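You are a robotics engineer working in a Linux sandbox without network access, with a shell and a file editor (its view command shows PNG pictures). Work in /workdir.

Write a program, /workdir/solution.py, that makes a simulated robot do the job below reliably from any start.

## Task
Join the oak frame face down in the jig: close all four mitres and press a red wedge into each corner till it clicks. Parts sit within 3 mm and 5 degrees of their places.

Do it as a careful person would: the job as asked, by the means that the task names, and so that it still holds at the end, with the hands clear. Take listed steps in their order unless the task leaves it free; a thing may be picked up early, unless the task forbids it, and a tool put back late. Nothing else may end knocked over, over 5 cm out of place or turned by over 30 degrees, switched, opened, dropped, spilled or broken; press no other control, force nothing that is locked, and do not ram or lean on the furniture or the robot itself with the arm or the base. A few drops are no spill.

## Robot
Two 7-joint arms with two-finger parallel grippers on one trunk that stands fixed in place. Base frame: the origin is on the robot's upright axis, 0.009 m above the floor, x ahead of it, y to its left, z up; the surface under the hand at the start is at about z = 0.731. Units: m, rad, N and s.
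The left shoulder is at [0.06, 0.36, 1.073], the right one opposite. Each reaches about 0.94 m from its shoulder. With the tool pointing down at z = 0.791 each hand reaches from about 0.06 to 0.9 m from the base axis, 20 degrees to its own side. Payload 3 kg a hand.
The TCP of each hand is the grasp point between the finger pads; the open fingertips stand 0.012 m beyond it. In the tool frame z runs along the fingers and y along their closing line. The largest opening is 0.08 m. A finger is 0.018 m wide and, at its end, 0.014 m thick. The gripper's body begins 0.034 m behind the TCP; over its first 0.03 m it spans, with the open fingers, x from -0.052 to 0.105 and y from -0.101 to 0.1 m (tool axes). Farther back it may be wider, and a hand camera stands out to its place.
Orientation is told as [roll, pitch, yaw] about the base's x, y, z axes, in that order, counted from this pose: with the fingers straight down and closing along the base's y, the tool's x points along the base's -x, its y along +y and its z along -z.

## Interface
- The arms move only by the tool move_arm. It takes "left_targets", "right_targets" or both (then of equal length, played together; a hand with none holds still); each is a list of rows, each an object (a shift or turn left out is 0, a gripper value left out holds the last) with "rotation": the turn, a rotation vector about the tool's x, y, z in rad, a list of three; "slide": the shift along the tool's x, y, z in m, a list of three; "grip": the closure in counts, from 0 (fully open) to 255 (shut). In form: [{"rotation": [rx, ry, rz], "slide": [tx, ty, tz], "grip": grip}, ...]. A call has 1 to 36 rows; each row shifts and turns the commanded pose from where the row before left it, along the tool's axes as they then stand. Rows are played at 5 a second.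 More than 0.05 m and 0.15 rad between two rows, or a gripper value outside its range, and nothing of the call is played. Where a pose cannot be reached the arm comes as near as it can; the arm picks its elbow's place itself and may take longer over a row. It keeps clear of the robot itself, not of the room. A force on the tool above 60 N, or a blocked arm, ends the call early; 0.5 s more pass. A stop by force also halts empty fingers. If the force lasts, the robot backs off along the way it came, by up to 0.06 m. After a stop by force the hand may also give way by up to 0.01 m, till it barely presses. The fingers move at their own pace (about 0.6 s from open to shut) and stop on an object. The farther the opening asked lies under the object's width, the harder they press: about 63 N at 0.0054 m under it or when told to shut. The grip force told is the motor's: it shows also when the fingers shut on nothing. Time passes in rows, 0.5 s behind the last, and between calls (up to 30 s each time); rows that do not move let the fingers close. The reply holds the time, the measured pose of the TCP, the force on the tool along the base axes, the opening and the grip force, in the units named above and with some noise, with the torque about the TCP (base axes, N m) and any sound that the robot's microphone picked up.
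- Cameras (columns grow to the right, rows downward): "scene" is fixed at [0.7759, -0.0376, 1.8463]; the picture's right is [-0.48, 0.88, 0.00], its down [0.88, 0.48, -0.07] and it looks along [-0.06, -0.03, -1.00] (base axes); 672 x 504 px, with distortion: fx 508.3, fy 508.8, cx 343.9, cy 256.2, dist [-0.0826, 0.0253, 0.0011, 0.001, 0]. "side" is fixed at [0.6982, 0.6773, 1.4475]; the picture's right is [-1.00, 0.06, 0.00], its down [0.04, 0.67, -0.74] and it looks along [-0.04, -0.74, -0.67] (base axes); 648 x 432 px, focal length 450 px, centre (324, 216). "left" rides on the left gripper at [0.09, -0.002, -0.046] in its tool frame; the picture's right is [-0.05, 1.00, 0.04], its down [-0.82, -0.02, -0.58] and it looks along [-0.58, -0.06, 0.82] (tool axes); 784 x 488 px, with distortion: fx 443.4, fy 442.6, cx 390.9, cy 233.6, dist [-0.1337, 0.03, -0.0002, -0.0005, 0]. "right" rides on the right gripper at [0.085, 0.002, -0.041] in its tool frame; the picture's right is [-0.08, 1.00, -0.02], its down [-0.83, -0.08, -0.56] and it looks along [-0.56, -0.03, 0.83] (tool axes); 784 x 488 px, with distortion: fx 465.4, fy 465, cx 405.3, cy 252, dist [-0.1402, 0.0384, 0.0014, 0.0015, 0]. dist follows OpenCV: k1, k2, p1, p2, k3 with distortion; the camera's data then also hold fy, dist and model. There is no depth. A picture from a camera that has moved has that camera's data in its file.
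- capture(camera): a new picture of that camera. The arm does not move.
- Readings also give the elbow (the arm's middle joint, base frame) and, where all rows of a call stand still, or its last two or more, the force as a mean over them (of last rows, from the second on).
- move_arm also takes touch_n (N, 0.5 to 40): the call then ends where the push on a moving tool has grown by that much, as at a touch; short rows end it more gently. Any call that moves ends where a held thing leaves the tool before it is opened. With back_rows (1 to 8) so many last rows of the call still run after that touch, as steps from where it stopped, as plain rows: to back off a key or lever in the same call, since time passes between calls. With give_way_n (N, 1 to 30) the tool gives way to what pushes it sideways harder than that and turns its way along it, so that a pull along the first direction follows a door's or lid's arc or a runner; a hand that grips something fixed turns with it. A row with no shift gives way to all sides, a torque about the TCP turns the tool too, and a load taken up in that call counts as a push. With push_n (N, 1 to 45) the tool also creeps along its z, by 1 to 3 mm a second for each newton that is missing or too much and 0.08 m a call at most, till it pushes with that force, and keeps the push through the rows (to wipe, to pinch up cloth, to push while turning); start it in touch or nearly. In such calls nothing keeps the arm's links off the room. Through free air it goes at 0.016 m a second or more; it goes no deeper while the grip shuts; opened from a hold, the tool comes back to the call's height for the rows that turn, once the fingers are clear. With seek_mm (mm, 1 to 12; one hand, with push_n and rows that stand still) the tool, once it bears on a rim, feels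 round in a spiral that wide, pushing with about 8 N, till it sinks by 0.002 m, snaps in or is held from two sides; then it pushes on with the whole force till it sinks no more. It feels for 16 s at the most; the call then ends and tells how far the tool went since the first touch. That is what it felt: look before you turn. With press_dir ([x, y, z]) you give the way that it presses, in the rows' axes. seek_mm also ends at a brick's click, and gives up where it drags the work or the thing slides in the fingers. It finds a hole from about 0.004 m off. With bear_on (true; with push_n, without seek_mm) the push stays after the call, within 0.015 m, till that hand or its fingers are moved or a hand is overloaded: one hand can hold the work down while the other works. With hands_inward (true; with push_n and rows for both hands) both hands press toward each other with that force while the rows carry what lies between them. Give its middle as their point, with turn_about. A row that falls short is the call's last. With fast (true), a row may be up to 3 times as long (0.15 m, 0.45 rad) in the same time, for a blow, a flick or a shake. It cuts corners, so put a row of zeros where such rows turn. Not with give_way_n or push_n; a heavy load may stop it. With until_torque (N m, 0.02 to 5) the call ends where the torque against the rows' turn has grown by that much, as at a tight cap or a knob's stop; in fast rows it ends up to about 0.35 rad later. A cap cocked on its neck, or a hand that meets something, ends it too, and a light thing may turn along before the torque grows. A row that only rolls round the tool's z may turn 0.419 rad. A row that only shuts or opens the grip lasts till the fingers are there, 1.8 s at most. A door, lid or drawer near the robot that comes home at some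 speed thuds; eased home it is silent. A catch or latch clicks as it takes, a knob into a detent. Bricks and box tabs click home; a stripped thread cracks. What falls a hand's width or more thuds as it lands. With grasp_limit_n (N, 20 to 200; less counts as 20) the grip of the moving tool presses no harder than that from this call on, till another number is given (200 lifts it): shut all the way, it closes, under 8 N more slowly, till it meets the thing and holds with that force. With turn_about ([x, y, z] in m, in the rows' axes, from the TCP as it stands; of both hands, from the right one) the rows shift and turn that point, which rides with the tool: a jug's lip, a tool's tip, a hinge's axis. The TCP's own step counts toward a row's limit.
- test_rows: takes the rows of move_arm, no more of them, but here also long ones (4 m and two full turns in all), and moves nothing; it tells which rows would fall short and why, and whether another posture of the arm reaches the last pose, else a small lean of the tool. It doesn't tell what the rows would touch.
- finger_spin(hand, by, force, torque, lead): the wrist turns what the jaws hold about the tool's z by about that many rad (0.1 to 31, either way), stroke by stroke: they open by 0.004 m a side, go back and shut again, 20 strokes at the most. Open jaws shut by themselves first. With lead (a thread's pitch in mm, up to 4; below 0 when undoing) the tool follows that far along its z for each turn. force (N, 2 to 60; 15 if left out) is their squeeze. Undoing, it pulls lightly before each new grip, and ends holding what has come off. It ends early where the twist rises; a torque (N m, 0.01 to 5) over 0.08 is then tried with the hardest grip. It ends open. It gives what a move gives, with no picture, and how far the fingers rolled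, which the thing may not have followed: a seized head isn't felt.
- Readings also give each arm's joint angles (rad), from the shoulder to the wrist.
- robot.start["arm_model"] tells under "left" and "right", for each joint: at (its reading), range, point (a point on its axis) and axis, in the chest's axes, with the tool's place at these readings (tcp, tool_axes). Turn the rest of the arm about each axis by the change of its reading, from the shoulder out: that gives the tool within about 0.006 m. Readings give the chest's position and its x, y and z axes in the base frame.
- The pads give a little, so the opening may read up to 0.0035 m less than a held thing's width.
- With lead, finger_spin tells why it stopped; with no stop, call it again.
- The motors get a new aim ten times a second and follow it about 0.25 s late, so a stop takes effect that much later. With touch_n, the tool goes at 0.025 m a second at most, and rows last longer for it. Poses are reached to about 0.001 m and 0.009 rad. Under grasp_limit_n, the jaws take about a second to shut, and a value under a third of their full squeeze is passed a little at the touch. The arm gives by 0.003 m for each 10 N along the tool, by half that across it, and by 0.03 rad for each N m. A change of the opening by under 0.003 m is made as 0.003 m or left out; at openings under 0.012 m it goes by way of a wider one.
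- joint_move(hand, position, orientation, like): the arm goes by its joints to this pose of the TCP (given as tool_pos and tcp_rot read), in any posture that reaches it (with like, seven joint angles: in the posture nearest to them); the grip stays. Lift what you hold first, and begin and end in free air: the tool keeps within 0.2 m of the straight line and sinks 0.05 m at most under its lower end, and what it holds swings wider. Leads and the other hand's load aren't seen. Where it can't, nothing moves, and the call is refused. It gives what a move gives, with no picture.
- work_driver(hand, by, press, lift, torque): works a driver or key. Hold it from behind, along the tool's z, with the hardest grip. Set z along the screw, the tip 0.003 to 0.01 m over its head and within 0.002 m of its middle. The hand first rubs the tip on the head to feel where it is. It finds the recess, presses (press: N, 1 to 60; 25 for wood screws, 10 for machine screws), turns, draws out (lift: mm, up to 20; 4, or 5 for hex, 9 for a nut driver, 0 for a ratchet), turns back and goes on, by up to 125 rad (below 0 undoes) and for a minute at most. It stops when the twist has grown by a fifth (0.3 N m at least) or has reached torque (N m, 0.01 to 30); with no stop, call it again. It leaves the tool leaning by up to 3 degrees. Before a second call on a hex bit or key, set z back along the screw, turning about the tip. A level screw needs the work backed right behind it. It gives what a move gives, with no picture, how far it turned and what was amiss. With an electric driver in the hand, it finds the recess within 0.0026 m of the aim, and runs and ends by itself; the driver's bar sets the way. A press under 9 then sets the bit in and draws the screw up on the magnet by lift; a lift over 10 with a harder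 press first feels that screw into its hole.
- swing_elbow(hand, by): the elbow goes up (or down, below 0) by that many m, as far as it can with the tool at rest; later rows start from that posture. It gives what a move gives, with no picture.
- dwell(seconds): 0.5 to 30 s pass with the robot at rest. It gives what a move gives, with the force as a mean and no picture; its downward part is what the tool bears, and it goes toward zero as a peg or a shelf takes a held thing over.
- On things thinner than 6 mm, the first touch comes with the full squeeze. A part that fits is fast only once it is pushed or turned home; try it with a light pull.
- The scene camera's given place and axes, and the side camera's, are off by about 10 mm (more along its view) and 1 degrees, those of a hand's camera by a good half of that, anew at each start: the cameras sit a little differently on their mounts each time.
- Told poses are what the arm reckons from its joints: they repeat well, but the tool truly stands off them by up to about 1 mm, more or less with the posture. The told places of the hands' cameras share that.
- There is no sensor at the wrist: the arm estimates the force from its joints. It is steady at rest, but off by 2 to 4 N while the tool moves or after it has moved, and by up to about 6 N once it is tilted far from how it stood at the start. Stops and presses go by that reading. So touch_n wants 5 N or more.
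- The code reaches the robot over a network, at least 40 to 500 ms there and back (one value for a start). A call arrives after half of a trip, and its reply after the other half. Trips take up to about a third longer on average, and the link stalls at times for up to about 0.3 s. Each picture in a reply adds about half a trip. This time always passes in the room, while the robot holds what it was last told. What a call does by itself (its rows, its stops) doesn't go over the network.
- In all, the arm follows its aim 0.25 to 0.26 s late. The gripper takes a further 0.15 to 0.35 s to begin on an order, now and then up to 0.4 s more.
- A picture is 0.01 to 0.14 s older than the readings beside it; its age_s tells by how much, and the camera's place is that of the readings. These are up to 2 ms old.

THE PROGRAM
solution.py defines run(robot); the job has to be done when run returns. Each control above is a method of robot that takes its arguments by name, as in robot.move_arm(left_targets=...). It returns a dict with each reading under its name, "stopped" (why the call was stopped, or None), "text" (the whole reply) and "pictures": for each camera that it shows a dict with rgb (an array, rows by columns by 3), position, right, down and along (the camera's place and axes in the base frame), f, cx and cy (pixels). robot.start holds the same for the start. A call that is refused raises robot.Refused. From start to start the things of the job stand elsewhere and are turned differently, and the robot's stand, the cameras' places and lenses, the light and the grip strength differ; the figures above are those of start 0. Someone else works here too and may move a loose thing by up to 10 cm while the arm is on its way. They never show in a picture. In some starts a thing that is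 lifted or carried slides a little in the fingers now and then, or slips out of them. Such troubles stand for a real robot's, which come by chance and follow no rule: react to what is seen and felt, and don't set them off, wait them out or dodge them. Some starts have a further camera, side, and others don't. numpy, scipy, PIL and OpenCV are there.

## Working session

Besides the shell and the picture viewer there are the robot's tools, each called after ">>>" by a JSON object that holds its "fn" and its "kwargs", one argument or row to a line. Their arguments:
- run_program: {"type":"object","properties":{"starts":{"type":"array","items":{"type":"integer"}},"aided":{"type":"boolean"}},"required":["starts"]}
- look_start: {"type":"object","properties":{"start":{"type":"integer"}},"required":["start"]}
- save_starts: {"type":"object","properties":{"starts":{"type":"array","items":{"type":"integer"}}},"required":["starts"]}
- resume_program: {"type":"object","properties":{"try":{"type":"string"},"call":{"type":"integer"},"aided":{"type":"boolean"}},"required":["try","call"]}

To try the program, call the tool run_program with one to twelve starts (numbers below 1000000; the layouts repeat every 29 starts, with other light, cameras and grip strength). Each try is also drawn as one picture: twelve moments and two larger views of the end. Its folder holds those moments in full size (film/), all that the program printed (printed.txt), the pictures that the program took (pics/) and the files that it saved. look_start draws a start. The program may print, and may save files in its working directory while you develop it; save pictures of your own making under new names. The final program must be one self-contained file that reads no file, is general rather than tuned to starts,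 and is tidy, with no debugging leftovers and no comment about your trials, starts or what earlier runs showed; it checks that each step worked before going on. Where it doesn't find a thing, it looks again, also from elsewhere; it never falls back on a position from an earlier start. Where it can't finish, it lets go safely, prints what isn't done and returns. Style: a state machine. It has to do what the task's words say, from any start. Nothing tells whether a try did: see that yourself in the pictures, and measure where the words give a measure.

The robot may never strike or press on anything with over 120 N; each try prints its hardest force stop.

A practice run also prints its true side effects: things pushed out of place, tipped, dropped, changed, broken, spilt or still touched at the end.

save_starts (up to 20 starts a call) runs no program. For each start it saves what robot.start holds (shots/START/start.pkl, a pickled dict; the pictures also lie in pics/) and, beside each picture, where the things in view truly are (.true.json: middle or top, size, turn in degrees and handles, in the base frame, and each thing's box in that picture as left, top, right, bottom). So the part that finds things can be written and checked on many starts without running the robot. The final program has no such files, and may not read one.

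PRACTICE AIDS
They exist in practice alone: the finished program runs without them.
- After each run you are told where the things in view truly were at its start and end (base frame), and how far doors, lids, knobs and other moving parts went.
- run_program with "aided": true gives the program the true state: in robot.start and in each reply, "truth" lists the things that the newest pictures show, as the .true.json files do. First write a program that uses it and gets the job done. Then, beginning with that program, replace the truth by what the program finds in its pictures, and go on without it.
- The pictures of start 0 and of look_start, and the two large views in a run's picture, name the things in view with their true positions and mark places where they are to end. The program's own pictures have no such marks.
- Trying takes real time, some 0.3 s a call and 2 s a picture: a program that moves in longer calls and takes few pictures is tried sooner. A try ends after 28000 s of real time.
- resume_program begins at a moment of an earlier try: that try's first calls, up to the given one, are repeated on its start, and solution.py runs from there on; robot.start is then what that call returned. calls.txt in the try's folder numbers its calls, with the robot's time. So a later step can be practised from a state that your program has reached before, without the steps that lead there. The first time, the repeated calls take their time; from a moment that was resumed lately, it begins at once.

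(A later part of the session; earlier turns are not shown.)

```bash
cd /workdir && cat src/10_geometry.py src/30_arm.py
```

```text
"""Join the oak frame in its jig: lay in the four mitred sides, then press a wedge into each corner."""
import copy
import itertools
from dataclasses import dataclass
from functools import lru_cache

import cv2
import numpy as np
from scipy import ndimage
from scipy.optimize import least_squares
from scipy.spatial.transform import Rotation

MM = 0.001
X, Y, Z = np.eye(3)


# ---------------------------------------------------------------- geometry

def turn(vector):
    return Rotation.from_rotvec(vector).as_matrix()


def rotvec(matrix):
    return Rotation.from_matrix(matrix).as_rotvec()


def norm(vector):
    return np.linalg.norm(vector, axis=-1)


def unit(vector):
    return vector / np.maximum(norm(vector), 1e-12)[..., None]


def heading(vector):
    return np.arctan2(vector[1], vector[0])


def wrap(angle):
    return (angle + np.pi) % (2 * np.pi) - np.pi


def lattice(*axes):
    return np.stack(np.meshgrid(*axes, indexing="ij"), -1).astype(float)


class Pose:
    """A place p and axes R. Poses chain with @; calling one maps points out of its frame."""

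    def __init__(self, p=np.zeros(3), R=np.eye(3)):
        self.p, self.R = np.array(p, float), R

    def __matmul__(self, other):
        return Pose(self(other.p), self.R @ other.R)

    def __call__(self, points):
        return points @ self.R.T + self.p

    def local(self, points):
        return (points - self.p) @ self.R

    def inverse(self):
        return Pose(-self.p @ self.R, self.R.T)

    def moved(self, shift, spin=np.zeros(3)):
        return Pose(self.p + shift, turn(spin) @ self.R)

    def differs(self, other, distance=0.1 * MM, angle=0.001):
        return norm(self.p - other.p) > distance or norm(rotvec(self.R.T @ other.R)) > angle


class Shape:
    """A solid made of upright prisms on one floor, given in mm at nominal size."""

    CELL = 0.2 * MM

    def __init__(self, name, floor, prisms, spacing):
        self.name, self.floor = name, floor * MM
        self.prisms = [(np.array(outline, float) * MM, top * MM) for outline, top in prisms]
        self.corners = np.array([[*xy, z] for outline, top in self.prisms
                                 for xy in outline for z in (self.floor, top)])
        self.half = abs(self.corners).max(0)
        self.origin = -self.half[:2] - MM
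        self.tops = np.full(np.ceil(-2 * self.origin / self.CELL).astype(int), -1, np.float32)
        for outline, top in self.prisms:
            cells = np.round((outline - self.origin)[:, ::-1] / self.CELL * 16).astype(np.int32)
            cv2.fillPoly(self.tops, [cells], top, shift=4)
        self.points, self.tangents, self.outward = self.sample_edges(spacing * MM)

    def holds(self, points):
        cells = np.round((points[..., :2] - self.origin) / self.CELL).astype(int)
        cells = np.clip(cells, 0, np.array(self.tops.shape) - 1)
        return (points[..., 2] > self.floor) & (points[..., 2] < self.tops[cells[..., 0], cells[..., 1]])

    def sample_edges(self, spacing):
        """Points on the convex edges, with the edge's direction and the way out of the solid."""
        points, tangents = [], []
        for outline, top in self.prisms:
            for a, b in zip(outline, np.roll(outline, -1, 0)):
                for start, end in np.array([[[*a, top], [*b, top]], [[*a, self.floor], [*b, self.floor]],
                                            [[*a, self.floor], [*a, top]]]):
                    length = norm(end - start)
                    count = max(2, round(min(length / spacing, 2.5 * np.sqrt(length / spacing))))
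                    points += [start + (end - start) * (k + 1) / (count + 1) for k in range(count)]
                    tangents += [unit(end - start)] * count
        points, tangents = np.array(points), np.array(tangents)
        across = unit(np.cross(tangents, [0.3, 0.5, 0.8]))
        angles = np.linspace(0, 2 * np.pi, 24, endpoint=False)[:, None, None]
        ring = np.cos(angles) * across + np.sin(angles) * np.cross(tangents, across)
        inside = self.holds(points + MM * ring)
        convex = (inside.mean(0) < 0.4) & inside.any(0)
        return points[convex], tangents[convex], -unit((ring * inside[..., None]).sum(0))[convex]


class Rim(Shape):
    """The mouth of a hole: of its edges only the upper ones are looked for."""

    def sample_edges(self, spacing):
        edges = super().sample_edges(spacing)
        return [part[edges[0][:, 2] == 0] for part in edges]


def rectangle(x0, x1, y0, y1):
    return [(x0, y0), (x1, y0), (x1, y1), (x0, y1)]


def mirrored(outline):
    return list(outline) + [(-x, y) for x, y in reversed(outline)]


def side_shape(name, length):
    """A side face down: x along it, its outer face at -y, the rabbet at +y, a pocket in each mitre."""
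    end = length / 2
    mouth, along, inward = np.array([end - 15, -3]), unit(np.array([-1, 1])), unit(np.array([-1, -1]))
    pocket = [mouth + a * along + b * inward for a, b in ((-4.25, 0), (-6.7, 10.2), (6.7, 10.2), (4.25, 0))]
    tip, heel = (end, -18), (end - 36, 18)
    return Shape(name, -11, [(mirrored([tip, heel]), -2.7), (mirrored([tip, *pocket, (end - 29, 11)]), 11)], 2.5)


def jig_shape():
    """The plate with two bars at each corner; the origin is in the plate's upper face."""
    bars = [(np.array(bar) * signs, 12) for signs in itertools.product((1, -1), repeat=2)
            for bar in (rectangle(65, 122.3, 87.3, 97.3), rectangle(112.3, 122.3, 45.3, 85.4))]
    return Shape("jig", -14, [(rectangle(-130, 130, -105, 105), -1)] + bars, 6)


def bow_tie(length, end, waist):
    return [(length, -end), (length, end), (0, waist), (-length, end), (-length, -end), (0, -waist)]


LONG, SHORT, JIG = side_shape("long side", 220), side_shape("short side", 170), jig_shape()
WEDGE = Shape("wedge", -6.4, [(bow_tie(10, 6.35, 4.1), 6.4)], 2)
POCKET = Rim("pocket", -2, [(bow_tie(10.2, 6.7, 4.25), 0)], 1.5)


class Thing:
    """A shape at a pose and a scale; support is the share of its edges that the views confirmed."""

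    def __init__(self, shape, pose, scale, support=0.0, views=()):
        self.shape, self.pose, self.scale, self.support, self.views = shape, pose, scale, support, views

    def at(self, pose):
        return Thing(self.shape, pose, self.scale, self.support, self.views)

    def place(self, points):
        return self.pose(points * self.scale)

    def holds(self, points):
        return self.shape.holds(self.pose.local(points) / self.scale)

    @property
    def half(self):
        return self.shape.half * self.scale

    @property
    def corners(self):
        return self.place(self.shape.corners)

    @property
    def edges(self):
        return self.place(self.shape.points)

    @property
    def foot(self):
        return self.corners[:, 2].min()


# ---------------------------------------------------------------- arms

DOWN = np.diag([-1.0, 1.0, -1.0])
OPEN = 0.08
TIP = 0.012


class Setback(Exception):
    """A step did not work; the state machine looks again and decides how to go on."""


def attitude(yaw, lean=np.zeros(3)):
    """Tool axes with the fingers down, turned by yaw, then leaning about a level axis."""
    return turn(lean) @ turn(Z * yaw) @ DOWN


def yaw_and_lean(R):
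    axis = np.cross(R[:, 2], Z)
    lean = unit(axis) * np.arctan2(norm(axis), -R[2, 2])
    return heading((turn(-lean) @ R @ DOWN)[:, 0]), lean


def box(x, y, z):
    return lattice(x, y, z).reshape(-1, 3)


class Arm:
    """One arm with its gripper and its camera. aim is the pose that it was last told to take."""

    UPPER, FORE, WRIST, HAND = 0.327, 0.393, 0.088, 0.207

    def __init__(self, robot, name):
        self.robot, self.name, self.reply = robot, name, robot.start
        self.model = {key: np.array(value, float) for key, value in robot.start["arm_model"][name].items()}
        self.chest = Pose(robot.start["chest position"], np.transpose(robot.start["chest axes"]))
        self.shoulder = self.chest(self.model["point"][0])
        self.side = np.sign(self.shoulder[1])
        self.rest = Pose(self.shoulder + [0.3, 0, 0.13], attitude(0))
        self.aim = self.tool
        self.mount = self.tool.inverse() @ View(robot.start["pictures"][name]).told
        self.correction, self.wood = Pose(), None
        self.clicks = 0

    def reading(self, key):
        return np.array(self.reply[f"{self.name}_{key}"], float)

    @property
    def tool(self):
        return Pose(self.reading("tool_pos"), Rotation.from_euler("xyz", self.reading("tcp_rot")).as_matrix() @ DOWN)

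    @property
    def gap(self):
        return float(self.reading("finger_gap"))

    def posture(self, pose):
        """For a tool pose: the wrist's distance from the shoulder, its bend, and its roll from mid-range."""
        axis = pose.R[:, 2]
        line = pose.p - self.HAND * axis - self.shoulder
        ahead = unit(line - axis * (line @ axis))
        line = line - self.WRIST * ahead
        stretch = norm(line)
        cosine = (stretch ** 2 + self.FORE ** 2 - self.UPPER ** 2) / (2 * stretch * self.FORE)
        droop = 0.21 + np.arccos(min(1.0, cosine))
        forearm = np.cos(droop) * unit(line) - np.sin(droop) * unit(Z - line * line[2] / stretch ** 2)
        return stretch, forearm @ ahead, wrap(heading(-forearm @ pose.R) + self.side * np.pi / 4)

    def leeway(self, pose):
        """How much farther out the wrist may go; near the shoulder, little, so that the arm stays within the robot's width."""
        ahead, out, up = pose(-Z * self.HAND) - self.shoulder
        return 0.06 + 2 * max(0, ahead - 0.6 * up - 0.42) - self.side * out

    def slack(self, pose):
        """The room that the arm has to spare at a tool pose; below 0 it is out of reach or out of its lane."""
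        stretch, bend, roll = self.posture(pose)
        hand, wrist = self.side * pose.p[1], self.side * pose(-Z * self.HAND)[1]
        lane = min(max(hand, abs(self.shoulder[1])) + 0.05 - wrist, min(hand, wrist) + 0.2, self.leeway(pose))
        return min(0.712 - stretch, stretch - 0.3, (bend - 0.25) / 4, (2.55 - abs(roll)) / 4, lane)

    def chain(self, angles):
        """The tool's pose and the elbow's place at these joint angles."""
        model, links = self.model, [self.chest]
        for point, R in zip(model["point"], turn(model["axis"] * (angles - model["at"])[:, None])):
            links.append(links[-1] @ Pose(point - R @ point, R))
        return links[-1] @ Pose(model["tcp"], model["tool_axes"].T), links[3](model["point"][3])

    def joints(self, pose):
        """Joint angles for a tool pose, with the elbow up and no farther out than the shoulder."""
        def misfit(angles):
            tool, elbow = self.chain(angles)
            outboard = np.maximum(0, self.side * np.array([elbow[1] - self.shoulder[1], angles[0] / 4]) + 0.01)
            return [*300 * (tool.p - pose.p), *50 * (tool.R - pose.R).ravel(), *40 * outboard, 0.4 * angles[2]]

        low, high = self.model["range"].T
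        roll = (low[6] + high[6]) / 2 + self.side * self.posture(pose)[2]
        guess = np.clip([0.2, 0.3, 0, 2, 0, 1, roll], low + 0.1, high - 0.1)
        return least_squares(misfit, guess, bounds=(low + 0.05, high - 0.02), ftol=1e-4, max_nfev=80).x

    def path(self, goal, step, swing, start=None):
        """Poses on the straight way to a goal, turning the way round that the wrist allows."""
        start = start or self.aim
        (yaw, lean), (end_yaw, end_lean) = yaw_and_lean(start.R), yaw_and_lean(goal.R)
        bearing = heading(goal.p - self.shoulder) - heading(start.p - self.shoulder)
        rough = self.posture(goal)[2] - self.posture(start)[2] + bearing
        spin = rough + wrap(end_yaw - yaw - rough)
        count = int(max(norm(goal.p - start.p) / step, (abs(spin) + 2 * norm(end_lean - lean)) / swing)) + 1
        return [Pose(start.p + t * (goal.p - start.p), attitude(yaw + t * spin, lean + t * (end_lean - lean)))
                for t in np.arange(1, count + 1) / count]

    def note(self, reply, aim):
        """Take in the reply to a move. False if the move ended early."""
        self.reply = reply
        self.clicks += any(sound in str(reply.get("heard")) for sound in ("snap", "click"))
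        whole = not reply["stopped"] and not any("out of reach" in key for key in reply)
        self.aim = aim if whole else self.tool
        return whole

    def stage(self, goal):
        """The next pose on the way to a goal and its joint angles, so near that the elbow does not swing out."""
        now = self.reading("joint angles")
        for step in (0.2, 0.1, 0.05, 0.025):
            pose, *later = self.path(goal, step, 1.6)
            pose = pose.moved(Y * self.side * min(0, self.leeway(pose))) if later else pose
            angles = self.joints(pose)
            out = [self.side * self.chain(now + t * (angles - now))[1][1] for t in np.linspace(0, 1, 5)]
            if max(out) < max(out[0], out[-1], abs(self.shoulder[1])) + 8 * MM:
                break
        return pose, angles

    def travel(self, goal):
        """Go to a pose through free air, by the joints."""
        while self.aim.differs(goal):
            pose, angles = self.stage(goal)
            reply = self.robot.joint_move(hand=self.name, position=pose.p.tolist(), like=angles.tolist(),
                                          orientation=Rotation.from_matrix(pose.R @ DOWN).as_euler("xyz").tolist())
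            if not self.note(reply, pose):
                raise Setback(f"the {self.name} arm stopped on its way")

    def move(self, *goals, step=0.02, gap=None, rest=0, **options):
        """Go straight through nearby goals, then stand still for rest rows. False if it ended early."""
        poses = [self.aim]
        for goal in goals:
            poses += self.path(goal, step, 0.14, poses[-1])
        poses += poses[-1:] * rest
        rows = [{"rotation": rotvec(a.R.T @ b.R).tolist(), "slide": a.local(b.p).tolist()}
                for a, b in zip(poses, poses[1:])]
        if gap is not None:
            rows[0]["grip"] = int(np.clip(round(255 * (1 - gap / OPEN)), 0, 255))
        return all(self.note(self.robot.move_arm(**{f"{self.name}_targets": rows[k:k + 36]}, **options), poses[-1])
                   for k in range(0, len(rows), 36))

    def grip(self, gap):
        self.move(gap=gap, rest=3)

    def look(self):
        self.move(rest=1)
        view = View(self.robot.capture(camera=self.name)["pictures"][self.name], self)
        for side in (1, -1):
            span = side * (self.gap / 2 - 2 * MM), side * (self.gap / 2 + 0.028)
            view.cover(self.tool(box((-0.013, 0.013), span, (-0.03, TIP + 2 * MM))))
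        return view

    def viewpoint(self, target, distance, yaw, tilt):
        """The tool pose that has a target in the middle of the picture; tilt turns the camera downward."""
        R = attitude(yaw) @ turn(Y * tilt)
        return Pose(target - R @ self.mount(Z * distance), R)
```

```bash
cd /workdir && cat src/20_view.py src/40_calibrate.py src/45_find.py
```

```text
# ---------------------------------------------------------------- pictures

def warmth(colour):
    return np.log((colour[..., 0] + 8) / (colour[..., 2] + 8))


def redness(colour):
    return np.log((colour[..., 0] + 8) / (colour[..., 1:].max(-1) + 8))


class View:
    """A picture with its lens and the camera's pose: as told, and as corrected."""

    def __init__(self, picture, arm=None):
        self.arm = arm
        self.rgb = np.asarray(picture["rgb"], np.float32)
        self.size = np.array(self.rgb.shape[1::-1])
        axes = np.column_stack([picture[key] for key in ("right", "down", "along")])
        self.told = Pose(picture["position"], turn(rotvec(axes)))
        self.pose = self.told @ arm.correction if arm else self.told
        self.focal = np.array([picture["f"], picture.get("fy", picture["f"])])
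        self.centre = np.array([picture["cx"], picture["cy"]])
        self.dist = np.array(picture.get("dist", np.zeros(5)), float)
        self.open = np.ones(self.rgb.shape[:2], np.uint8)

    def within(self, frame):
        """The same view, told in the axes of a frame."""
        view = copy.copy(self)
        view.pose = frame.inverse() @ self.pose
        return view

    def distort(self, xy):
        k1, k2, p1, p2, k3 = self.dist
        x, y = xy[..., 0], xy[..., 1]
        r = np.minimum(x * x + y * y, 2.0)
        gain = 1 + r * (k1 + r * (k2 + r * k3))
        return np.stack([x * gain + 2 * p1 * x * y + p2 * (r + 2 * x * x),
                         y * gain + 2 * p2 * x * y + p1 * (r + 2 * y * y)], -1)

    def project(self, points):
        q = self.pose.local(points)
        xy = np.clip(q[..., :2] / np.maximum(q[..., 2:], 1e-6), -4, 4)
        return self.distort(xy) * self.focal + self.centre

    def rays(self, pixels):
        """Directions in the camera's own axes."""
        target = (np.asarray(pixels, float) - self.centre) / self.focal
        xy = target.copy()
        for _ in range(15):
            xy += target - self.distort(xy)
        return np.concatenate([xy, np.ones_like(xy[..., :1])], -1)

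    def hit(self, pixels, height):
        ray = self.rays(pixels) @ self.pose.R.T
        return self.pose.p + ray * (height - self.pose.p[2]) / np.minimum(ray[..., 2:], -1e-3)

    def shows(self, pixels, margin=3):
        cells = np.clip(np.round(pixels), 0, self.size - 1).astype(int)
        framed = ((pixels >= margin) & (pixels < self.size - 1 - margin)).all(-1)
        return framed & (self.open[cells[..., 1], cells[..., 0]] > 0)

    def cover(self, points):
        """Rule out the part of the picture that a convex body hides."""
        cv2.fillConvexPoly(self.open, cv2.convexHull(self.project(points).astype(np.int32)), 0)

    def sample(self, pixels, image=None):
        return cv2.remap(self.rgb if image is None else image, pixels.astype(np.float32), None,
                         cv2.INTER_CUBIC, borderMode=cv2.BORDER_REPLICATE)

    def from_above(self, points):
        """The colours at a lattice of points, and which of them are in the picture."""
        pixels = self.project(points)
        return np.maximum(self.sample(pixels), 0), self.shows(pixels)


class Edges:
    """Colour steps in the pictures, searched across those edges of a thing that should be in sight."""

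    STEP = 0.5

    def __init__(self, thing, views, reach, others=()):
        self.offsets = np.arange(-reach, reach + 0.1, self.STEP)
        scans = [self.scan(thing, view, others) for view in views]
        self.slopes, contrast = (np.concatenate(part) for part in zip(*scans))
        before, here, after = contrast[:, :-2], contrast[:, 1:-1], contrast[:, 2:]
        peak = (here > before) & (here >= after)
        shift = (after - before) / np.maximum(2 * (2 * here - before - after), 1e-9)
        self.places = self.offsets[1:-1] + self.STEP * shift * peak
        self.weights = peak * here ** 2 / (here ** 2 + 0.06 ** 2)

    def scan(self, thing, view, others):
        points = thing.edges
        pixels = view.project(points)
        sight = points + thing.shape.outward @ thing.pose.R.T * 0.3 * MM
        sight = sight + np.geomspace(0.7 * MM, 0.06, 20)[:, None, None] * unit(view.pose.p - points)
        seen = view.shows(pixels)
        for body in (thing, *others):
            seen &= ~body.holds(sight).any(0)
        if not seen.any():
            return np.zeros((0, 7)), np.zeros((0, len(self.offsets)))
        points, pixels = points[seen], pixels[seen]
        motion = np.stack([view.project(points + 1e-4 * axis) - pixels for axis in (X, Y, Z)], -1) / 1e-4
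        along = unit(np.einsum("nij,nj->ni", motion, thing.shape.tangents[seen] @ thing.pose.R.T))
        across = along[:, ::-1] * [1, -1]
        slope, lever = np.einsum("nij,ni->nj", motion, across), points - thing.pose.p
        line = pixels[:, None] + self.offsets[:, None] * across[:, None]
        colour = np.mean([view.sample(line + k * along[:, None]) for k in (-1.2, 0, 1.2)], 0)
        step = ndimage.gaussian_filter1d(colour, 1.2, 1, order=1, mode="nearest") / self.STEP
        step /= ndimage.gaussian_filter1d(colour, 12, 1, mode="nearest") + 25
        light = step.mean(-1)
        contrast = np.sqrt(light ** 2 + 4 * step.var(-1)) * view.shows(line, 0)
        return np.column_stack([slope, np.cross(lever, slope), (slope * lever).sum(1)]), contrast

    def nearness(self, shifts, blur):
        return self.weights * np.exp(-0.5 * ((self.places - shifts[:, None]) / blur) ** 2)

    def support(self, change=np.zeros(7), blur=0.9):
        return self.nearness(self.slopes @ change, blur).max(1).sum() / (len(self.slopes) + 8)

    def best_changes(self, spread, count):
        """Of many trial changes of pose, those that lay the most edges on colour steps."""
        table = np.stack([self.nearness(np.full(len(self.slopes), at), 1.8).max(1) for at in self.offsets], 1)
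        trials = np.random.default_rng(0).normal(size=(1500, 7)) * spread
        cells = np.round((trials @ self.slopes.T - self.offsets[0]) / self.STEP).astype(int)
        scores = table[np.arange(len(table)), np.clip(cells, 0, table.shape[1] - 1)].sum(1)
        return trials[np.argsort(-scores)[:count]]

    def settle(self, change, spread, drift, blurs):
        """Draw the edges onto the steps near them; spread weighs against leaving the first guess."""
        scaled = self.slopes * spread
        for blur in blurs:
            near = self.nearness(self.slopes @ change, blur) ** 2
            total = near.sum(1) + 1e-9
            weight = total / (total + 0.15) / blur ** 2
            target = (near * self.places).sum(1) / total + self.slopes @ drift
            normal = scaled.T @ (scaled * weight[:, None]) + np.eye(7)
            change = np.linalg.solve(normal, scaled.T @ (weight * target)) * spread - drift
        return change


def spread(level, height, tilt, yaw, scale=0.0):
    """How far a guess may be off: along x, y, z in mm, about them in degrees, and in scale."""
    return np.array([level * MM, level * MM, height * MM, *np.radians([tilt, tilt, yaw]), scale])


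def fit(thing, views, doubt, others=(), search=True):
    """The thing moved so that its edges lie on those in the pictures."""
    drift = np.zeros(7)
    zoom = max(view.focal[0] / norm(view.pose.p - thing.pose.p) for view in views)
    wide = int(np.clip(2.5 * zoom * (norm(doubt[:3]) + doubt[5] * thing.half[0]), 6, 50))
    for reach in ((wide, 6, 5, 4) if search else (6, 5, 4)):
        edges = Edges(thing, views, reach, others)
        if len(edges.slopes) < 12:
            return Thing(thing.shape, thing.pose, thing.scale)
        starts = [np.zeros(7), *(edges.best_changes(doubt, 6) if search else ())]
        blurs = np.geomspace(3.5 if search else reach / 2.5, 1.1, 10)
        change = max((edges.settle(start, doubt, drift, blurs) for start in starts), key=edges.support)
        drift += change
        thing = Thing(thing.shape, thing.pose.moved(change[:3], change[3:6]), thing.scale * (1 + change[6]),
                      edges.support(change), views)
        search = False
    return thing


# ---------------------------------------------------------------- camera mount

def grain(view, points, margin, wood):
    """The table's grain as seen from above, and where a whole patch of it is in the picture."""
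    colour, seen = view.from_above(points)
    seen &= cv2.blur(warmth(colour), (5, 5)) > wood
    light = np.log(colour.sum(-1) + 24)
    seen = cv2.erode(seen.astype(np.uint8), np.ones((margin, margin), np.uint8), borderValue=0)
    return cv2.GaussianBlur(light, (0, 0), 1.0) - cv2.GaussianBlur(light, (0, 0), 4), seen


def peak_offset(scores):
    """Where a clear, rounded peak lies, counted from the middle of the scores; else None."""
    i, j = np.unravel_index(scores.argmax(), scores.shape)
    if scores[i, j] < 0.7 or min(i, j) < 1 or max(i, j) > len(scores) - 2:
        return None
    q = scores[i - 1:i + 2, j - 1:j + 2].astype(float)
    skew = (q[0, 2] + q[2, 0] - q[0, 0] - q[2, 2]) / 4
    curve = np.array([[2 * q[1, 1] - q[0, 1] - q[2, 1], skew], [skew, 2 * q[1, 1] - q[1, 0] - q[1, 2]]])
    if np.linalg.eigvalsh(curve)[0] < 0.015:
        return None
    fine = np.linalg.solve(curve, [q[2, 1] - q[0, 1], q[1, 2] - q[1, 0]]) / 2
    return fine + (i, j) - len(scores) // 2 if abs(fine).max() < 1 else None


def shared_spots(views, middle, wood, search, cell=0.7 * MM, half=14):
    """Spots on the table that two views show, as rows of: view, view, pixel, pixel."""
    points = middle + lattice(*[np.arange(-350, 350) * cell] * 2, [0])[:, :, 0]
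    grains = [grain(view, points, 2 * half + 9, wood) for view in views]
    wide, rows = half + search, []
    inner = np.pad(np.ones((len(points) - 2 * wide,) * 2, np.uint8), wide)
    for a, b in itertools.combinations(range(len(views)), 2):
        (first, seen), (second, also_seen) = grains[a], grains[b]
        spots = cv2.goodFeaturesToTrack(first, 40, 0.01, half, mask=seen & also_seen & inner, blockSize=5)
        for j, i in () if spots is None else spots[:, 0].astype(int):
            offset = peak_offset(cv2.matchTemplate(second[i - wide:i + wide + 1, j - wide:j + wide + 1],
                                                   first[i - half:i + half + 1, j - half:j + half + 1],
                                                   cv2.TM_CCOEFF_NORMED))
            if offset is not None:
                twin = points[i, j] + np.append(offset, 0) * cell
                rows.append([a, b, *views[a].project(points[i, j]), *views[b].project(twin)])
    return np.array(rows)


def calibrate(views, middle):
    """From views of the table: the correction of the camera's mount, the least warmth of wood, the table's height."""
    places, axes = np.array([view.told.p for view in views]), np.array([view.told.R for view in views])

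    def on_table(x, index, rays):
        start = (places + axes @ x[:3])[index]
        rays = np.einsum("nij,nj->ni", (axes @ turn(x[3:6]))[index], rays)
        return (start + rays * (x[6] - start[:, 2:]) / rays[:, 2:])[:, :2]

    def misfit(x, first, second):
        return (on_table(x, *first) - on_table(x, *second)).ravel()

    wood = np.percentile([warmth(view.rgb[::4, ::4]) for view in views], 70) - 0.21
    x = np.append(np.zeros(6), middle[2])
    for search, tolerance in ((45, 2 * MM), (5, 0.4 * MM)):
        spots = shared_spots(views, np.append(middle[:2], x[6]), wood, search)
        if len(spots) < 40:
            raise Setback("too little of the table's grain is in sight")
        pairs = [(spots[:, k].astype(int), views[0].rays(spots[:, 2 + 2 * k:4 + 2 * k])) for k in (0, 1)]
        x = least_squares(misfit, x, loss="cauchy", f_scale=tolerance, x_scale=0.01, args=pairs).x
        correction = Pose(x[:3], turn(x[3:6]))
        for view in views:
            view.pose = view.told @ correction
    log("calib", len(spots), wood, x * 1000, np.median(abs(misfit(x, *pairs))) * 1000)  # DEV
    if np.median(abs(misfit(x, *pairs))) > 0.5 * MM:
        raise Setback("the views of the table do not agree")
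    return correction, wood, x[6]


# ---------------------------------------------------------------- finding things

def edge_maps(view, points, pool):
    """For eight edge directions, how clear an edge lies near each point of a lattice, thinned by pool."""
    colour, seen = view.from_above(points)
    smooth = cv2.GaussianBlur(colour, (0, 0), 0.8)
    down, across = np.gradient(smooth, axis=(0, 1)) / (cv2.blur(colour, (11, 11)) + 25)
    steps = np.array([norm(across * np.cos(a) - down * np.sin(a)) for a in np.arange(8) * np.pi / 8], np.float32)
    steps = np.maximum(steps - 0.7 * np.roll(steps, 4, 0), 0) ** 2 * seen
    return [cv2.blur(cv2.dilate(step / (step + 0.1 ** 2), np.ones((pool + 1,) * 2)), (pool,) * 2)[::pool, ::pool]
            for step in steps]


def outlines(shapes, scales, view, foot, cell, count):
    """Guesses at things that lie flat at the height foot, from their outlines in one view."""
    frame = view.hit(lattice((0, view.size[0]), (0, view.size[1])).reshape(-1, 2), foot)
    low, high = np.clip([frame.min(0)[:2], frame.max(0)[:2]], (0.2, -0.8), (1.15, 0.8))
    top = shapes[0].corners[:, 2].max()
    level = foot + (top - shapes[0].floor) * np.mean(scales)
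    points = lattice(np.arange(low[0], high[0], cell), np.arange(low[1], high[1], cell), [level])[:, :, 0]
    maps, points = [np.pad(m, 70) for m in edge_maps(view, points, 3)], points[::3, ::3]
    rows, columns = points.shape[:2]
    guesses = []
    for shape in shapes:
        upper = (shape.points[:, 2] > -2 * MM) & (abs(shape.tangents[:, 2]) < 0.1)
        trials = list(itertools.product(scales, np.radians(np.arange(0, 180 if shape is JIG else 360, 2.5))))
        scores = np.zeros((len(trials), rows, columns), np.float32)
        for score, (scale, yaw) in zip(scores, trials):
            cells = np.round(shape.points[upper] @ turn(Z * yaw).T * scale / (3 * cell)).astype(int) + 70
            ways = np.round((heading(shape.tangents[upper].T) + yaw) * 8 / np.pi).astype(int) % 8
            for (i, j, _), way in zip(cells, ways):
                score += maps[way][i:i + rows, j:j + columns]
        best = scores.max(0) / upper.sum()
        peaks = np.argwhere((best == cv2.dilate(best, np.ones((7, 7)))) & (best > 0.3))
        for i, j in sorted(peaks, key=lambda peak: -best[tuple(peak)])[:count]:
            scale, yaw = trials[scores[:, i, j].argmax()]
            middle = np.append(points[i, j, :2], foot - shape.floor * scale)
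            guesses.append(Thing(shape, Pose(middle, turn(Z * yaw)), scale, best[i, j]))
    return guesses


def best(things):
    return max(things, key=lambda thing: thing.support, default=None)


def overlap(first, second):
    return any(a.holds(b.place(b.shape.points * 0.7)).mean() > 0.1 for a, b in ((first, second), (second, first)))


def find_jig(views, table, cell):
    """The jig standing on a table of that height, or None."""
    jig = best(outlines((JIG,), (0.94, 0.97, 1, 1.035, 1.07), views[0], table, cell, 3))
    log("jig guess", jig and desc(jig))  # DEV
    if jig is None or jig.support < 0.5:
        return None
    for _ in range(3):
        jig = fit(jig, views, spread(3, 0.01, 0.01, 1.5, 0.02))
        jig = jig.at(jig.pose.moved(Z * (table - jig.foot)))
    return fit(jig, views, spread(1, 2, 0.05, 0.5, 0.01), search=False) if len(views) > 1 else jig


def is_oak(side):
    """Whether the pictures confirm a side by its edges and by the colour of its upper face."""
    face = side.place(lattice(np.linspace(-0.6, 0.6, 15), (-0.7, -0.2, 0.3), [1])[:, :, 0] * side.shape.half)
    votes = [(warmth(colour) > view.arm.wood)[seen] for view in side.views for colour, seen in [view.from_above(face)]]
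    return side.support > 0.35 and sum(map(np.sum, votes)) > 0.8 * sum(map(len, votes))


def fit_side(guess, views):
    """A side fitted to the views. It is taken to lie flat unless a tilt fits clearly better."""
    tilted = fit(guess, views, spread(2, 5, 2.5, 1.5))
    level = Pose(tilted.pose.p, turn(Z * heading(tilted.pose.R[:, 0])))
    flat = fit(tilted.at(level), views, spread(1, 2, 0.01, 0.5), search=False)
    return tilted if tilted.support > flat.support + 0.06 else flat


def find_sides(views, foot, scale):
    """The sides that lie at about that height, best confirmed first."""
    sides = []
    fits = [fit_side(guess, views) for guess in outlines((LONG, SHORT), [scale], views[0], foot, MM, 4)]
    for side in sorted(filter(is_oak, fits), key=lambda side: -side.support):
        if not any(overlap(side, other) for other in sides):
            sides.append(side)
    return sides


def red_blobs(view, height):
    """The outlines, in pixels, of red patches of a wedge's size at that height; the reddest first."""
    red = cv2.GaussianBlur(redness(view.rgb), (0, 0), 0.7) * view.open
    span = np.ones((int(0.035 * view.focal[0] / max(view.pose.p[2] - height, 0.05)),) * 2)
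    labels, _ = ndimage.label((red > 0.42) & (cv2.morphologyEx(red, cv2.MORPH_TOPHAT, span) > 0.3))
    blobs = {}
    for label in np.flatnonzero(np.bincount(labels.ravel()) > 8)[1:]:
        peak = np.percentile(red[labels == label], 90)
        patch = (labels == label) & (red > 0.6 * peak)
        outline = max(cv2.findContours(patch.astype(np.uint8), cv2.RETR_EXTERNAL, cv2.CHAIN_APPROX_NONE)[0], key=len)
        area = cv2.contourArea(view.hit(outline[:, 0], height)[:, :2].astype(np.float32) / MM)
        if peak > 0.55 and 70 < area < 1100 and view.shows(outline[:, 0]).all():
            blobs[peak] = outline[:, 0].astype(float)
    return [blobs[peak] for peak in sorted(blobs, reverse=True)]


def middle_of(outline):
    return np.array(cv2.minAreaRect(outline.astype(np.float32))[0])


def is_red(wedge, views):
    """Whether a view shows both halves of a wedge as one red patch."""
    halves = wedge.place(np.outer((0.5, -0.5), X) * WEDGE.half) + Z * wedge.half[2]
    return any(all(cv2.pointPolygonTest(blob.astype(np.float32), tuple(pixel), False) > 0 for pixel in view.project(halves))
               for view in views for blob in red_blobs(view, halves[0, 2]))


def wedges_in(side):
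    """The wedges that stick in the open mitres of a side."""
    poses = [Pose([end * (side.half[0] - 15 * MM * side.scale), -3 * MM * side.scale, 3.7 * MM * side.scale],
                  turn(Z * end * np.pi / 4)) for end in (1, -1)]
    wedges = [Thing(WEDGE, side.pose @ pose, side.scale, side.support, side.views) for pose in poses]
    return [wedge for wedge in wedges if is_red(wedge, side.views)]


def find_wedge(views, spot, scale):
    """The wedge nearest to a spot, however it lies, from its silhouettes in two close views; or None."""
    blobs = [min(red_blobs(view, spot[2]), key=lambda blob: norm(middle_of(blob) - view.project(spot)), default=None)
             for view in views]
    if any(blob is None for blob in blobs):
        return None
    middle = least_squares(lambda p: np.ravel([view.project(p) - middle_of(blob) for view, blob in zip(views, blobs)]),
                           spot, x_scale=MM).x
    ways = turn(np.outer(np.arange(12) * np.pi / 12, Z))[:, 0, :2].T

    def fits(trials, count, tilt):
        corners = middle + scale * WEDGE.corners @ trials.transpose(0, 2, 1)
        misfit = sum(norm(np.ptp(view.project(corners) @ ways, axis=1) - np.ptp(blob @ ways, axis=0))
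                     for view, blob in zip(views, blobs))
        return [fit(Thing(WEDGE, Pose(middle, R @ turn(X * roll)), scale), views, spread(0.5, 1.5, tilt, 3))
                for R in trials[np.argsort(misfit)[:count]] for roll in (0, np.pi / 2)]

    yaws = turn(np.outer(np.radians(np.arange(0, 180, 6)), Z))
    flat = best(fits(yaws, 2, 0.01) + fits(yaws @ turn(Y * np.pi / 2), 2, 0.01))
    tilted = best(fits(Rotation.random(4000, random_state=0).as_matrix(), 12, 6))
    log("wedge", flat.support, tilted.support)  # DEV
    leaning = abs(tilted.pose.R[2]).max() < np.cos(0.15) and tilted.support > flat.support + 0.05
    wedge = tilted if leaning else flat
    return wedge if wedge.support > 0.42 else None
```

```bash
cd /workdir && cat dev/mk.sh dev/lg.sh dev/ed.py dev/z4.py dev/data.py; ls dev runs | head -120; df -h /workdir | tail -1
```

```text
#!/bin/bash
# mk.sh dev | final
cd /workdir
if [ "$1" = final ]; then cat src/*.py | grep -v '# DEV$' > solution.py; else cat src/*.py dev/head.py dev/tail.py > solution.py; fi
python -m py_compile solution.py && wc -l solution.py
#!/bin/bash
# lg.sh RUN : compact story of a log
grep -n -v '^  #' /workdir/runs/$1/log.txt | grep -vE ':(== (choose|sight_place|survey|pick|recover|lay_side|start_wedge|feel_wedge|press_wedge)|   (jig|seat|pocket|mouth|hover|lowered)|calib|jig guess|wedge 0)' | sed -E 's/ s=[0-9.]+//g; s/  +/ /g; s/\[ /[/g; s/(\.[0-9])[0-9]/\1/g' | cut -c1-${2:-170}
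def sub(f,a,b,n=1):
    f='/workdir/src/'+f+'.py'; s=open(f).read(); assert s.count(a)>=1,(f,a); open(f,'w').write(s.replace(a,b,n))
def between(f,a,z,b):
    f='/workdir/src/'+f+'.py'; s=open(f).read(); i=s.index(a); j=s.index(z,i+1); open(f,'w').write(s[:i]+b+s[j:])
from data import *
import sys
def bench_for(s):
    F=Fake(load(s)); arms=[Arm(F,'left'),Arm(F,'right')]; T=truth(s)
    names={}
    for cam in ('left','right','side'):
        try: T+=[t for t in truth(s,cam) if all(t['centre']!=u['centre'] for u in T)]
        except FileNotFoundError: pass
    j=[t for t in T if 'jig' in t['name']][0]; sc=j['size'][0]/.26; jig=from_truth(j,sc)
    g=Ground(jig.foot); g.votes[:]=1
    for t in T:
        if 'board' in t['name']:
            q=Pose(t['centre'],turn(Z*np.radians(t['yaw']))).local(g.points); g.votes[(abs(q[...,:2])<np.array(t['size'][:2])/2).all(-1)]=-1
    b=Bench(arms,g); b.move_jig(jig)
    b.loose=[from_truth(t,sc) for t in T if 'oak' in t['name'] or 'wedge' in t['name']]
    return b
if __name__=='__main__':
    b=bench_for(0); far=max(b.loose,key=lambda p:p.pose.p[0]); b.loose=[p for p in b.loose if p.shape is not LONG]
    t=time.time(); print(desc(far),b.can_lift(far)); r=b.plan_shove(far); print(time.time()-t); print(r and (r[0].name,r[1].p,r[2].p,np.degrees(yaw_and_lean(r[1].R)[1]),r[0].slack(r[1])))
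    for s in (3,6,12,13,8,28):
        b=bench_for(s); b.loose=[]
        for seat in b.seats: seat.part=Thing(seat.shape,seat.pose(b.jig),b.jig.scale); seat.home=True
        for seat in b.seats:
            t=time.time(); c=b.plan_aside(seat.part,seat); out=[s,seat.middle[:2],c and (c.arm.name,c.goal.p[:2])]
            if c:
                side=seat.part.at(c.goal); b.loose=[side]; lib.is_red=lambda *a:True
                for w in wedges_in(side):
                    w=w.at(w.pose@FLIP); b.loose=[side,w]; out.append(len(b.riders(side)))
                    for k in range(4):
                        d=b.plan_aside(w,b.pockets[0]); out.append(d and round(d.goal.R[2,2],1))
                        if not d or d.goal.R[2,2]>.7: break
                        R=d.goal.R; k=abs(R[2]).argmax(); u=R[:,k]*np.sign(R[2,k]); w.pose=Pose([*d.goal.p[:2],b.ground.height+.0064],turn(unit(np.cross(u,Z))*np.arccos(min(1,u[2])))@R)
                b.loose=[]
            print(*out,'%.1fs'%(time.time()-t))
from lib import *
import time
STARTS=[0,3,6,8,12,19,24,26,28,45,49,52]
class Fake:
    def __init__(s,st): s.start=st
def dataset(s):
    d=pickle.load(open(f'/workdir/runs/011_start{s}/log.pkl','rb')); G={}
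    r=Fake(load(0))
    for i,p in enumerate(d['pics']):
        h=p['cam']
        if h=='scene': G['scene']=[View(p['pic'])]; continue
        a=Arm(r,h); a.reply=p['read']; a.correction=Pose(*d[h][:2]); a.move=lambda **k:0; r.capture=lambda camera:{'pictures':{h:p['pic']}}
        v=a.look(); v.cam=h
        G.setdefault(d['tags'][i],[]).append(v)
    tr=d['pics'][0]['truth']; sc=tr[0]['size'][0]/.26
    T=[from_truth(t,sc) for t in tr if 'board' not in t['name']]
    for t,u in zip(T,tr): t.tilt=u['tilt']
    return G,T,(d['left'][2]+d['right'][2])/2,sc
def err(f,t,sym=2*np.pi):
    return np.r_[(f.pose.p-t.pose.p)*1000,np.degrees((heading(f.pose.R[:,0])-heading(t.pose.R[:,0])+sym/2)%sym-sym/2)]
import lib
lib.log=lambda *a:None
def runviews(run):
    d=pickle.load(open(glob.glob(f'/workdir/runs/{run}*/log.pkl')[0],'rb')); r=Fake(load(0)); V=[]; A={h:Arm(r,h) for h in('left','right')}
    for p in d['pics']:
        h=p['cam']
        if h not in A: V.append(View(p['pic'])); continue
        a=A[h]; a.reply=p['read']; a.correction=Pose(*d[h][:2]); a.wood=d[h][3]; a.table=d[h][2]; a.move=lambda **k:0; r.capture=lambda camera:{'pictures':{h:p['pic']}}
        v=a.look(); v.tool=a.tool; v.truth=p['truth']; v.n=p['n']; V.append(v)
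    return V
dev:
base.py
c4.py
cal0.pkl
cal1.pkl
cal1.py
common.py
data.py
e_col.py
e_w1.py
ed.py
f1.py
head.py
k1.py
lg.sh
lib.py
meas.py
mk.sh
pics.py
q1.py
q2.py
q3.py
q4.py
r1.py
st.py
t1.py
t2.py
tail.py
vis0.py
w1.py
w2.py
w3.py
x1.py
z1.py
z2.py
z3.py
z4.py
z5.py

runs:
003_start0
005_start35
005_start6
006_start6
007_start4
008_start4
009_start4
010_start4
011_start0
011_start12
011_start19
011_start24
011_start26
011_start28
011_start3
011_start45
011_start49
011_start52
011_start6
011_start8
012_start3
013_start4
014_start17
014_start21
014_start4
014_start5
015_start0
015_start13
015_start2
015_start24
015_start28
015_start3
015_start6
015_start8
016_start6
017_start0
018_start0
018_start12
018_start13
018_start6
/dev/vda        252G  6.1G   76G   8% /
```

```bash
cd /workdir && dev/lg.sh 018_start6 200 | head -120
```

```text
1:== find_jig
8:== calibrate
69:== fit_jig
92: adopt long side p=[586.6 -344.3 762.6] rpy=[0. -0. -6.3] sup=0.7 err [0.7 0.7 -1.3 -0.4]
101: adopt wedge p=[540.5 -554.2 751.9] rpy=[-7.1 90. -103.4] sup=0.6 err [0.6 -0.2 -1. 37.5]
117: adopt short side p=[647.1 66.7 763.7] rpy=[0. -0. 174.8] sup=0.8 err [0.1 -0.3 -0.3 -0.1]
118: adopt short side p=[707.9 120.9 763.4] rpy=[0. -0. -13.4] sup=0.7 err [-0. -0. -0.6 -0.5]
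125: adopt long side p=[738. 170.2 763.4] rpy=[-0. -0. 157.5] sup=0.7 err [0. 0.2 -0.6 -0.5]
134: adopt wedge p=[692.2 -4.7 758.8] rpy=[-0. 0. 93.5] sup=0.7 err [0.3 0.3 -0.1 0.5]
142: adopt wedge p=[547.9 56.7 758.4] rpy=[0. 0. 119.5] sup=0.7 err [-0. -0.2 -0.5 -0.5]
150: adopt wedge p=[619.9 205. 759.0] rpy=[-0. -0. 14.4] sup=0.7 err [-0.1 -0. 0.1 0.5]
162: plan left short side p=[647.1 66.7 763.7] rpy=[0. -0. 174.8] sup=0.8 grip [14.8 -3.4 12. ] [0. -0. 0.] [38.7 38.7] short side p=[0. 0. 0.] rpy=[0. 0. 0.] sup=0.8
179: held 0.7 [-0.0 0.6 -0.2] [0.3 -0.1 0.1] err [0.6 -0.9 0.4 -0.1]
185: pushed [0.3 -1.5 0.2] 2.1579119428572
214: plan right long side p=[586.6 -344.3 762.6] rpy=[0. -0. -6.3] sup=0.7 grip [-29.7 -3.4 12. ] [0. -0. 0.] [38.7 38.7] long side p=[0. 0. 0.] rpy=[0. 0. 0.] sup=0.7
230: held 0.5 [0.3 -0.7 0.7] [-0.3 -0.0 -0.1] err [-0.2 0.1 0.3 -0.4]
236: pushed [-0.0 -1.6 -0.0] 2.25791194285688
252: plan right short side p=[707.9 120.9 763.4] rpy=[0. -0. -13.4] sup=0.7 grip [-29.7 -3.4 12. ] [0. -0. 0.] [38.7 38.7] short side p=[0. 0. 0.] rpy=[0. 0. 0.] sup=0.7
279: held 0.5 [-0.2 -0.5 -1.0] [-0.1 -0.2 -0.2] err [-0.4 0.5 2. -0.4]
280: SLID
286: pushed [0.1 -1.8 0.5] 2.157911942856367
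316: plan left long side p=[738. 170.2 763.4] rpy=[-0. -0. 157.5] sup=0.7 grip [-29.7 -3.4 12. ] [0. -0. 0.] [38.7 38.7] long side p=[0. 0. 0.] rpy=[0. 0. 0.] sup=0.7
333: held 0.5 [-0.2 -0.0 -0.8] [-0.1 -0.3 -0.2] err [-0.1 0.3 0.7 0. ]
334: SLID
340: pushed [-0.1 -1.7 0.5] 2.257911942856524
370: plan right wedge p=[547.9 56.7 758.4] rpy=[0. 0. 119.5] sup=0.7 grip [0. 0. 10.7] [-0. -0. 0.] [29.8 29.8] wedge p=[0. 0. 2.8] rpy=[0. 0. 0.] sup=0.7
388:!! the fingers missed the wedge
416: adopt wedge p=[628.3 107.7 756.9] rpy=[-0. 0. 118.0] sup=0.7 err [0.3 -0.3 -2. 0.1]
433: plan left wedge p=[619.9 205. 759.0] rpy=[-0. -0. 14.4] sup=0.7 grip [0. -0. 10.7] [0. -0. 0.] [29.8 29.8] wedge p=[0. 0. 2.8] rpy=[0. 0. 0.] sup=0.7
451: heldw err [0.5 0. -0. 0.4]
464: proud 1.0 wood 2.1
482: plan right wedge p=[628.3 107.7 756.9] rpy=[-0. 0. 118.0] sup=0.7 grip [0. -0. 10.7] [0. -0. 0.] [29.8 29.8] wedge p=[0. -0. 2.8] rpy=[0. 0. 0.] sup=0.7
499: heldw err [0. -0.7 0.5 -0.5]
512: proud 0.8 wood 1.7
525: plan right wedge p=[692.2 -4.7 758.8] rpy=[-0. 0. 93.5] sup=0.7 grip [0. -0. 10.7] [0. -0. 0.] [29.8 29.8] wedge p=[-0. 0. 2.8] rpy=[0. 0. 0.] sup=0.7
548: heldw err [-0. -0.2 1.2 -0.5]
561: proud 1.0 wood 1.2
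564:!! no wedge is in sight and within reach
596: adopt wedge p=[540.5 -554.6 751.3] rpy=[-0.3 90. -95.2 ] sup=0.6 err [0.5 -0.6 -1.6 45.8]
598:!! no wedge is in sight and within reach
629: adopt wedge p=[540.4 -554.5 752.0] rpy=[30.2 90. 114.5] sup=0.6 err [0.4 -0.6 -1. 75.5]
632: plan right wedge p=[540.4 -554.5 752.0] rpy=[30.2 90. 114.5] sup=0.6 grip [-8.4 0. 6.5] [0. -52. 0.] [18.9 22.5] wedge p=[373.9 0. 752.0] rpy=[0. 22.9 180. ] sup=0.6
644:== lay_aside
652: heldw err [-0.4 -1.2 0.5 83.9]
667: adopt wedge p=[374.2 -1.7 747.9 ] rpy=[0. 0. 179.0] sup=0.7 
680: plan right wedge p=[374.2 -1.7 747.9 ] rpy=[0. 0. 179.0] sup=0.7 grip [0. -2.0 11.8] [10. -0. 0.] [29.8 29.8] wedge p=[-0. -0. 2.8] rpy=[0. 0. 180.] sup=0.7
697: heldw err [-1.1 -0.5 1.4 89.9]
708:!! the wedge does not go into its pocket
716: heldw err [-1. -0.6 1.1 90. ]
748: adopt wedge p=[374.8 -1.8 747.7] rpy=[-0. -0. 178.7] sup=0.7 err [0.8 0.2 -1.3 89.8]
760: plan right wedge p=[374.8 -1.8 747.7] rpy=[-0. -0. 178.7] sup=0.7 grip [-2.0 0. 11.8] [0. -10. 0.] [22.5 22.5] wedge p=[-0.0 -0.0 2.8] rpy=[0. 0. 180.] sup=0.7
778: heldw err [0.4 -0.8 0.5 89.8]
791: proud 0.0 wood 1.3
796: press 14 [0.0 0.3 1.4 ] 0
798: press 23 [0.1 0.3 1.4 ] 0
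800: press 32 [0.2 0.3 1.4 ] 0
802: press 40 [0.3 0.6 1.4 ] 0
816: proud -0.1 wood 1.1
818:!! a wedge did not click
836: plan left long side p=[523.9 -129.7 767.0] rpy=[-0.1 0.0 -104.2] sup=0.0 grip [26.4 -3.4 14.0] [-0. -16.0 0. ] [38.7 38.7] long side p=[438.3 0. 753.2] rpy=[0. 0. 90.] sup=0.0
860:== lay_aside
868: held 0.5 [-0.2 0.0 0.1] [0.2 -0.0 -0.0] err [0.3 -1.1 -0.5 0.2]
882: adopt long side p=[438.8 -0.7 754.1] rpy=[-0. -0. 90.4] sup=0.5 err [-0.2 0.2 0.2 0.5]
883: adopt wedge p=[441.0 93.4 757.8] rpy=[180. -0. 135.4] sup=0.5 err [0.1 -0.6 -0.1 -89.5]
884: adopt wedge p=[442.5 -94.9 757.8] rpy=[0. -0. 45.4] sup=0.5 err [-0.4 0.1 -0.1 0.5]
901: plan right wedge p=[441.0 93.4 757.8] rpy=[180. -0. 135.4] sup=0.5 grip [12.5 0. -10.7] [0. 180. -0.] [18.9 22.5] wedge p=[316.8 1.4 750.5] rpy=[180. -11.4 -90. ] sup=0.5
924:== lay_aside
931: heldw err [-0.2 -0.5 0.5 89.8]
945: adopt wedge p=[316.5 2.7 747.1] rpy=[-180. -0. 89.7] sup=0.6 
949: plan left wedge p=[442.5 -94.9 757.8] rpy=[0. -0. 45.4] sup=0.5 grip [-12.5 0. 10.7] [0. 0. -0.] [18.9 22.5] wedge p=[316.8 -60. 748.6] rpy=[0. 0. 90.] sup=0.5
966:== lay_aside
972: heldw 
987: adopt wedge p=[317.2 -59.5 748.9] rpy=[0. 0. 90.9] sup=0.7 
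992: plan left long side p=[438.8 -0.7 754.1] rpy=[-0. -0. 90.4] sup=0.5 grip [26.4 -3.4 14.0] [-0. -16.0 0. ] [38.7 38.7] long side p=[0. 0. 0.] rpy=[0. 0. 0.] sup=0.5
1010: held 0.6 [0.1 0.5 2.7] [0.0 4.0 0.0] 
1011: SLID
1017: pushed [-0.5 -1.7 -0.0] 2.257911942856435
1036: plan left wedge p=[316.5 2.7 747.1] rpy=[-180. -0. 89.7] sup=0.6 grip [0. 4.6 -12.6] [-160. 0. 0.] [29.8 23.8] wedge p=[376.7 2.9 750.6] rpy=[112.9 0. -180. ] sup=0.6
1057:== lay_aside
1065: heldw err [0.5 -0. 0.6 -66.1]
1079: adopt wedge p=[376.8 1.2 748.9] rpy=[-90. -0. -0.8] sup=0.7 err [-0.2 0.3 -1.1 -45.8]
1083: plan right wedge p=[376.8 1.2 748.9] rpy=[-90. -0. -0.8] sup=0.7 grip [0. -11.9 9.3] [52. -0. 0.] [26.2 29.8] wedge p=[493.8 120. 750.6] rpy=[-22.9 0. 90. ] sup=0.7
1105:== lay_aside
1113: heldw err [-0.6 -0. 2.1 -2.2]
1128: adopt wedge p=[497.9 120.4 747.9] rpy=[0. 0. 83.1] sup=0.6 err [-0.1 0.4 -1.1 -0.8]
1140: plan right wedge p=[497.9 120.4 747.9] rpy=[0. 0. 83.1] sup=0.6 grip [0. 0. 10.7] [-0. -0. 0.] [29.8 29.8] wedge p=[-0.0 0. 2.8] rpy=[0. 0. 0.] sup=0.6
1155:!! the right arm stopped on its way
1185: adopt wedge p=[519.6 12.3 751.1] rpy=[-25.0 90. 145.3] sup=0.7 err [0.6 0.3 -1.8 19.4]
1201: plan left wedge p=[317.2 -59.5 748.9] rpy=[0. 0. 90.9] sup=0.7 grip [0. 0. 10.7] [-0. -0. 0.] [29.8 29.8] wedge p=[-0.0 0. 2.8] rpy=[0. 0. 0.] sup=0.7
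1218: heldw err [0.5 0.2 0.8 0.3]
1231: proud 1.0 wood 1.6
1234:== shove
1242: nudged [-0.4 -0.6 0.8] [-70.4 -102.0 0. ]
1258: adopt wedge p=[445.7 -82.9 752.8] rpy=[161.1 90. -24.3 ] sup=0.7 err [-0.2 0. -0.1 26.7]
1260:!! no wedge is in sight and within reach
1291: adopt wedge p=[446.6 -82.8 751.5] rpy=[-80.7 90. 91.5] sup=0.6 err [0.6 0.2 -1.5 -37.4]
1293:!! no wedge is in sight and within reach
1319: adopt wedge p=[446.7 -82.7 751.4] rpy=[-86.9 90. 85.9] sup=0.6 err [0.7 0.2 -1.6 -43.1]
1321:!! no wedge is in sight and within reach
1347: adopt wedge p=[446.7 -82.9 750.7] rpy=[-60. 90. 112.3] sup=0.6 err [0.7 0.1 -2.2 -16.7]
1349:!! no wedge is in sight and within reach
1375: adopt wedge p=[446.5 -82.8 751.9] rpy=[-82.8 90. 89.6] sup=0.6 err [0.5 0.2 -1.1 -39.4]
1381: press 14 [0.8 0.9 2.2] 0
1383: press 23 [0.5 0.7 2.2] 0
1385: press 32 [0.6 0.4 1.1] 1
1392: press 14 [0.4 -0.0 1.4] 1
1399: press 14 [0.3 0.3 2.6] 0
1401: press 23 [0.2 0.2 1.5] 1
1404:== check_frame
1417:== leave
```

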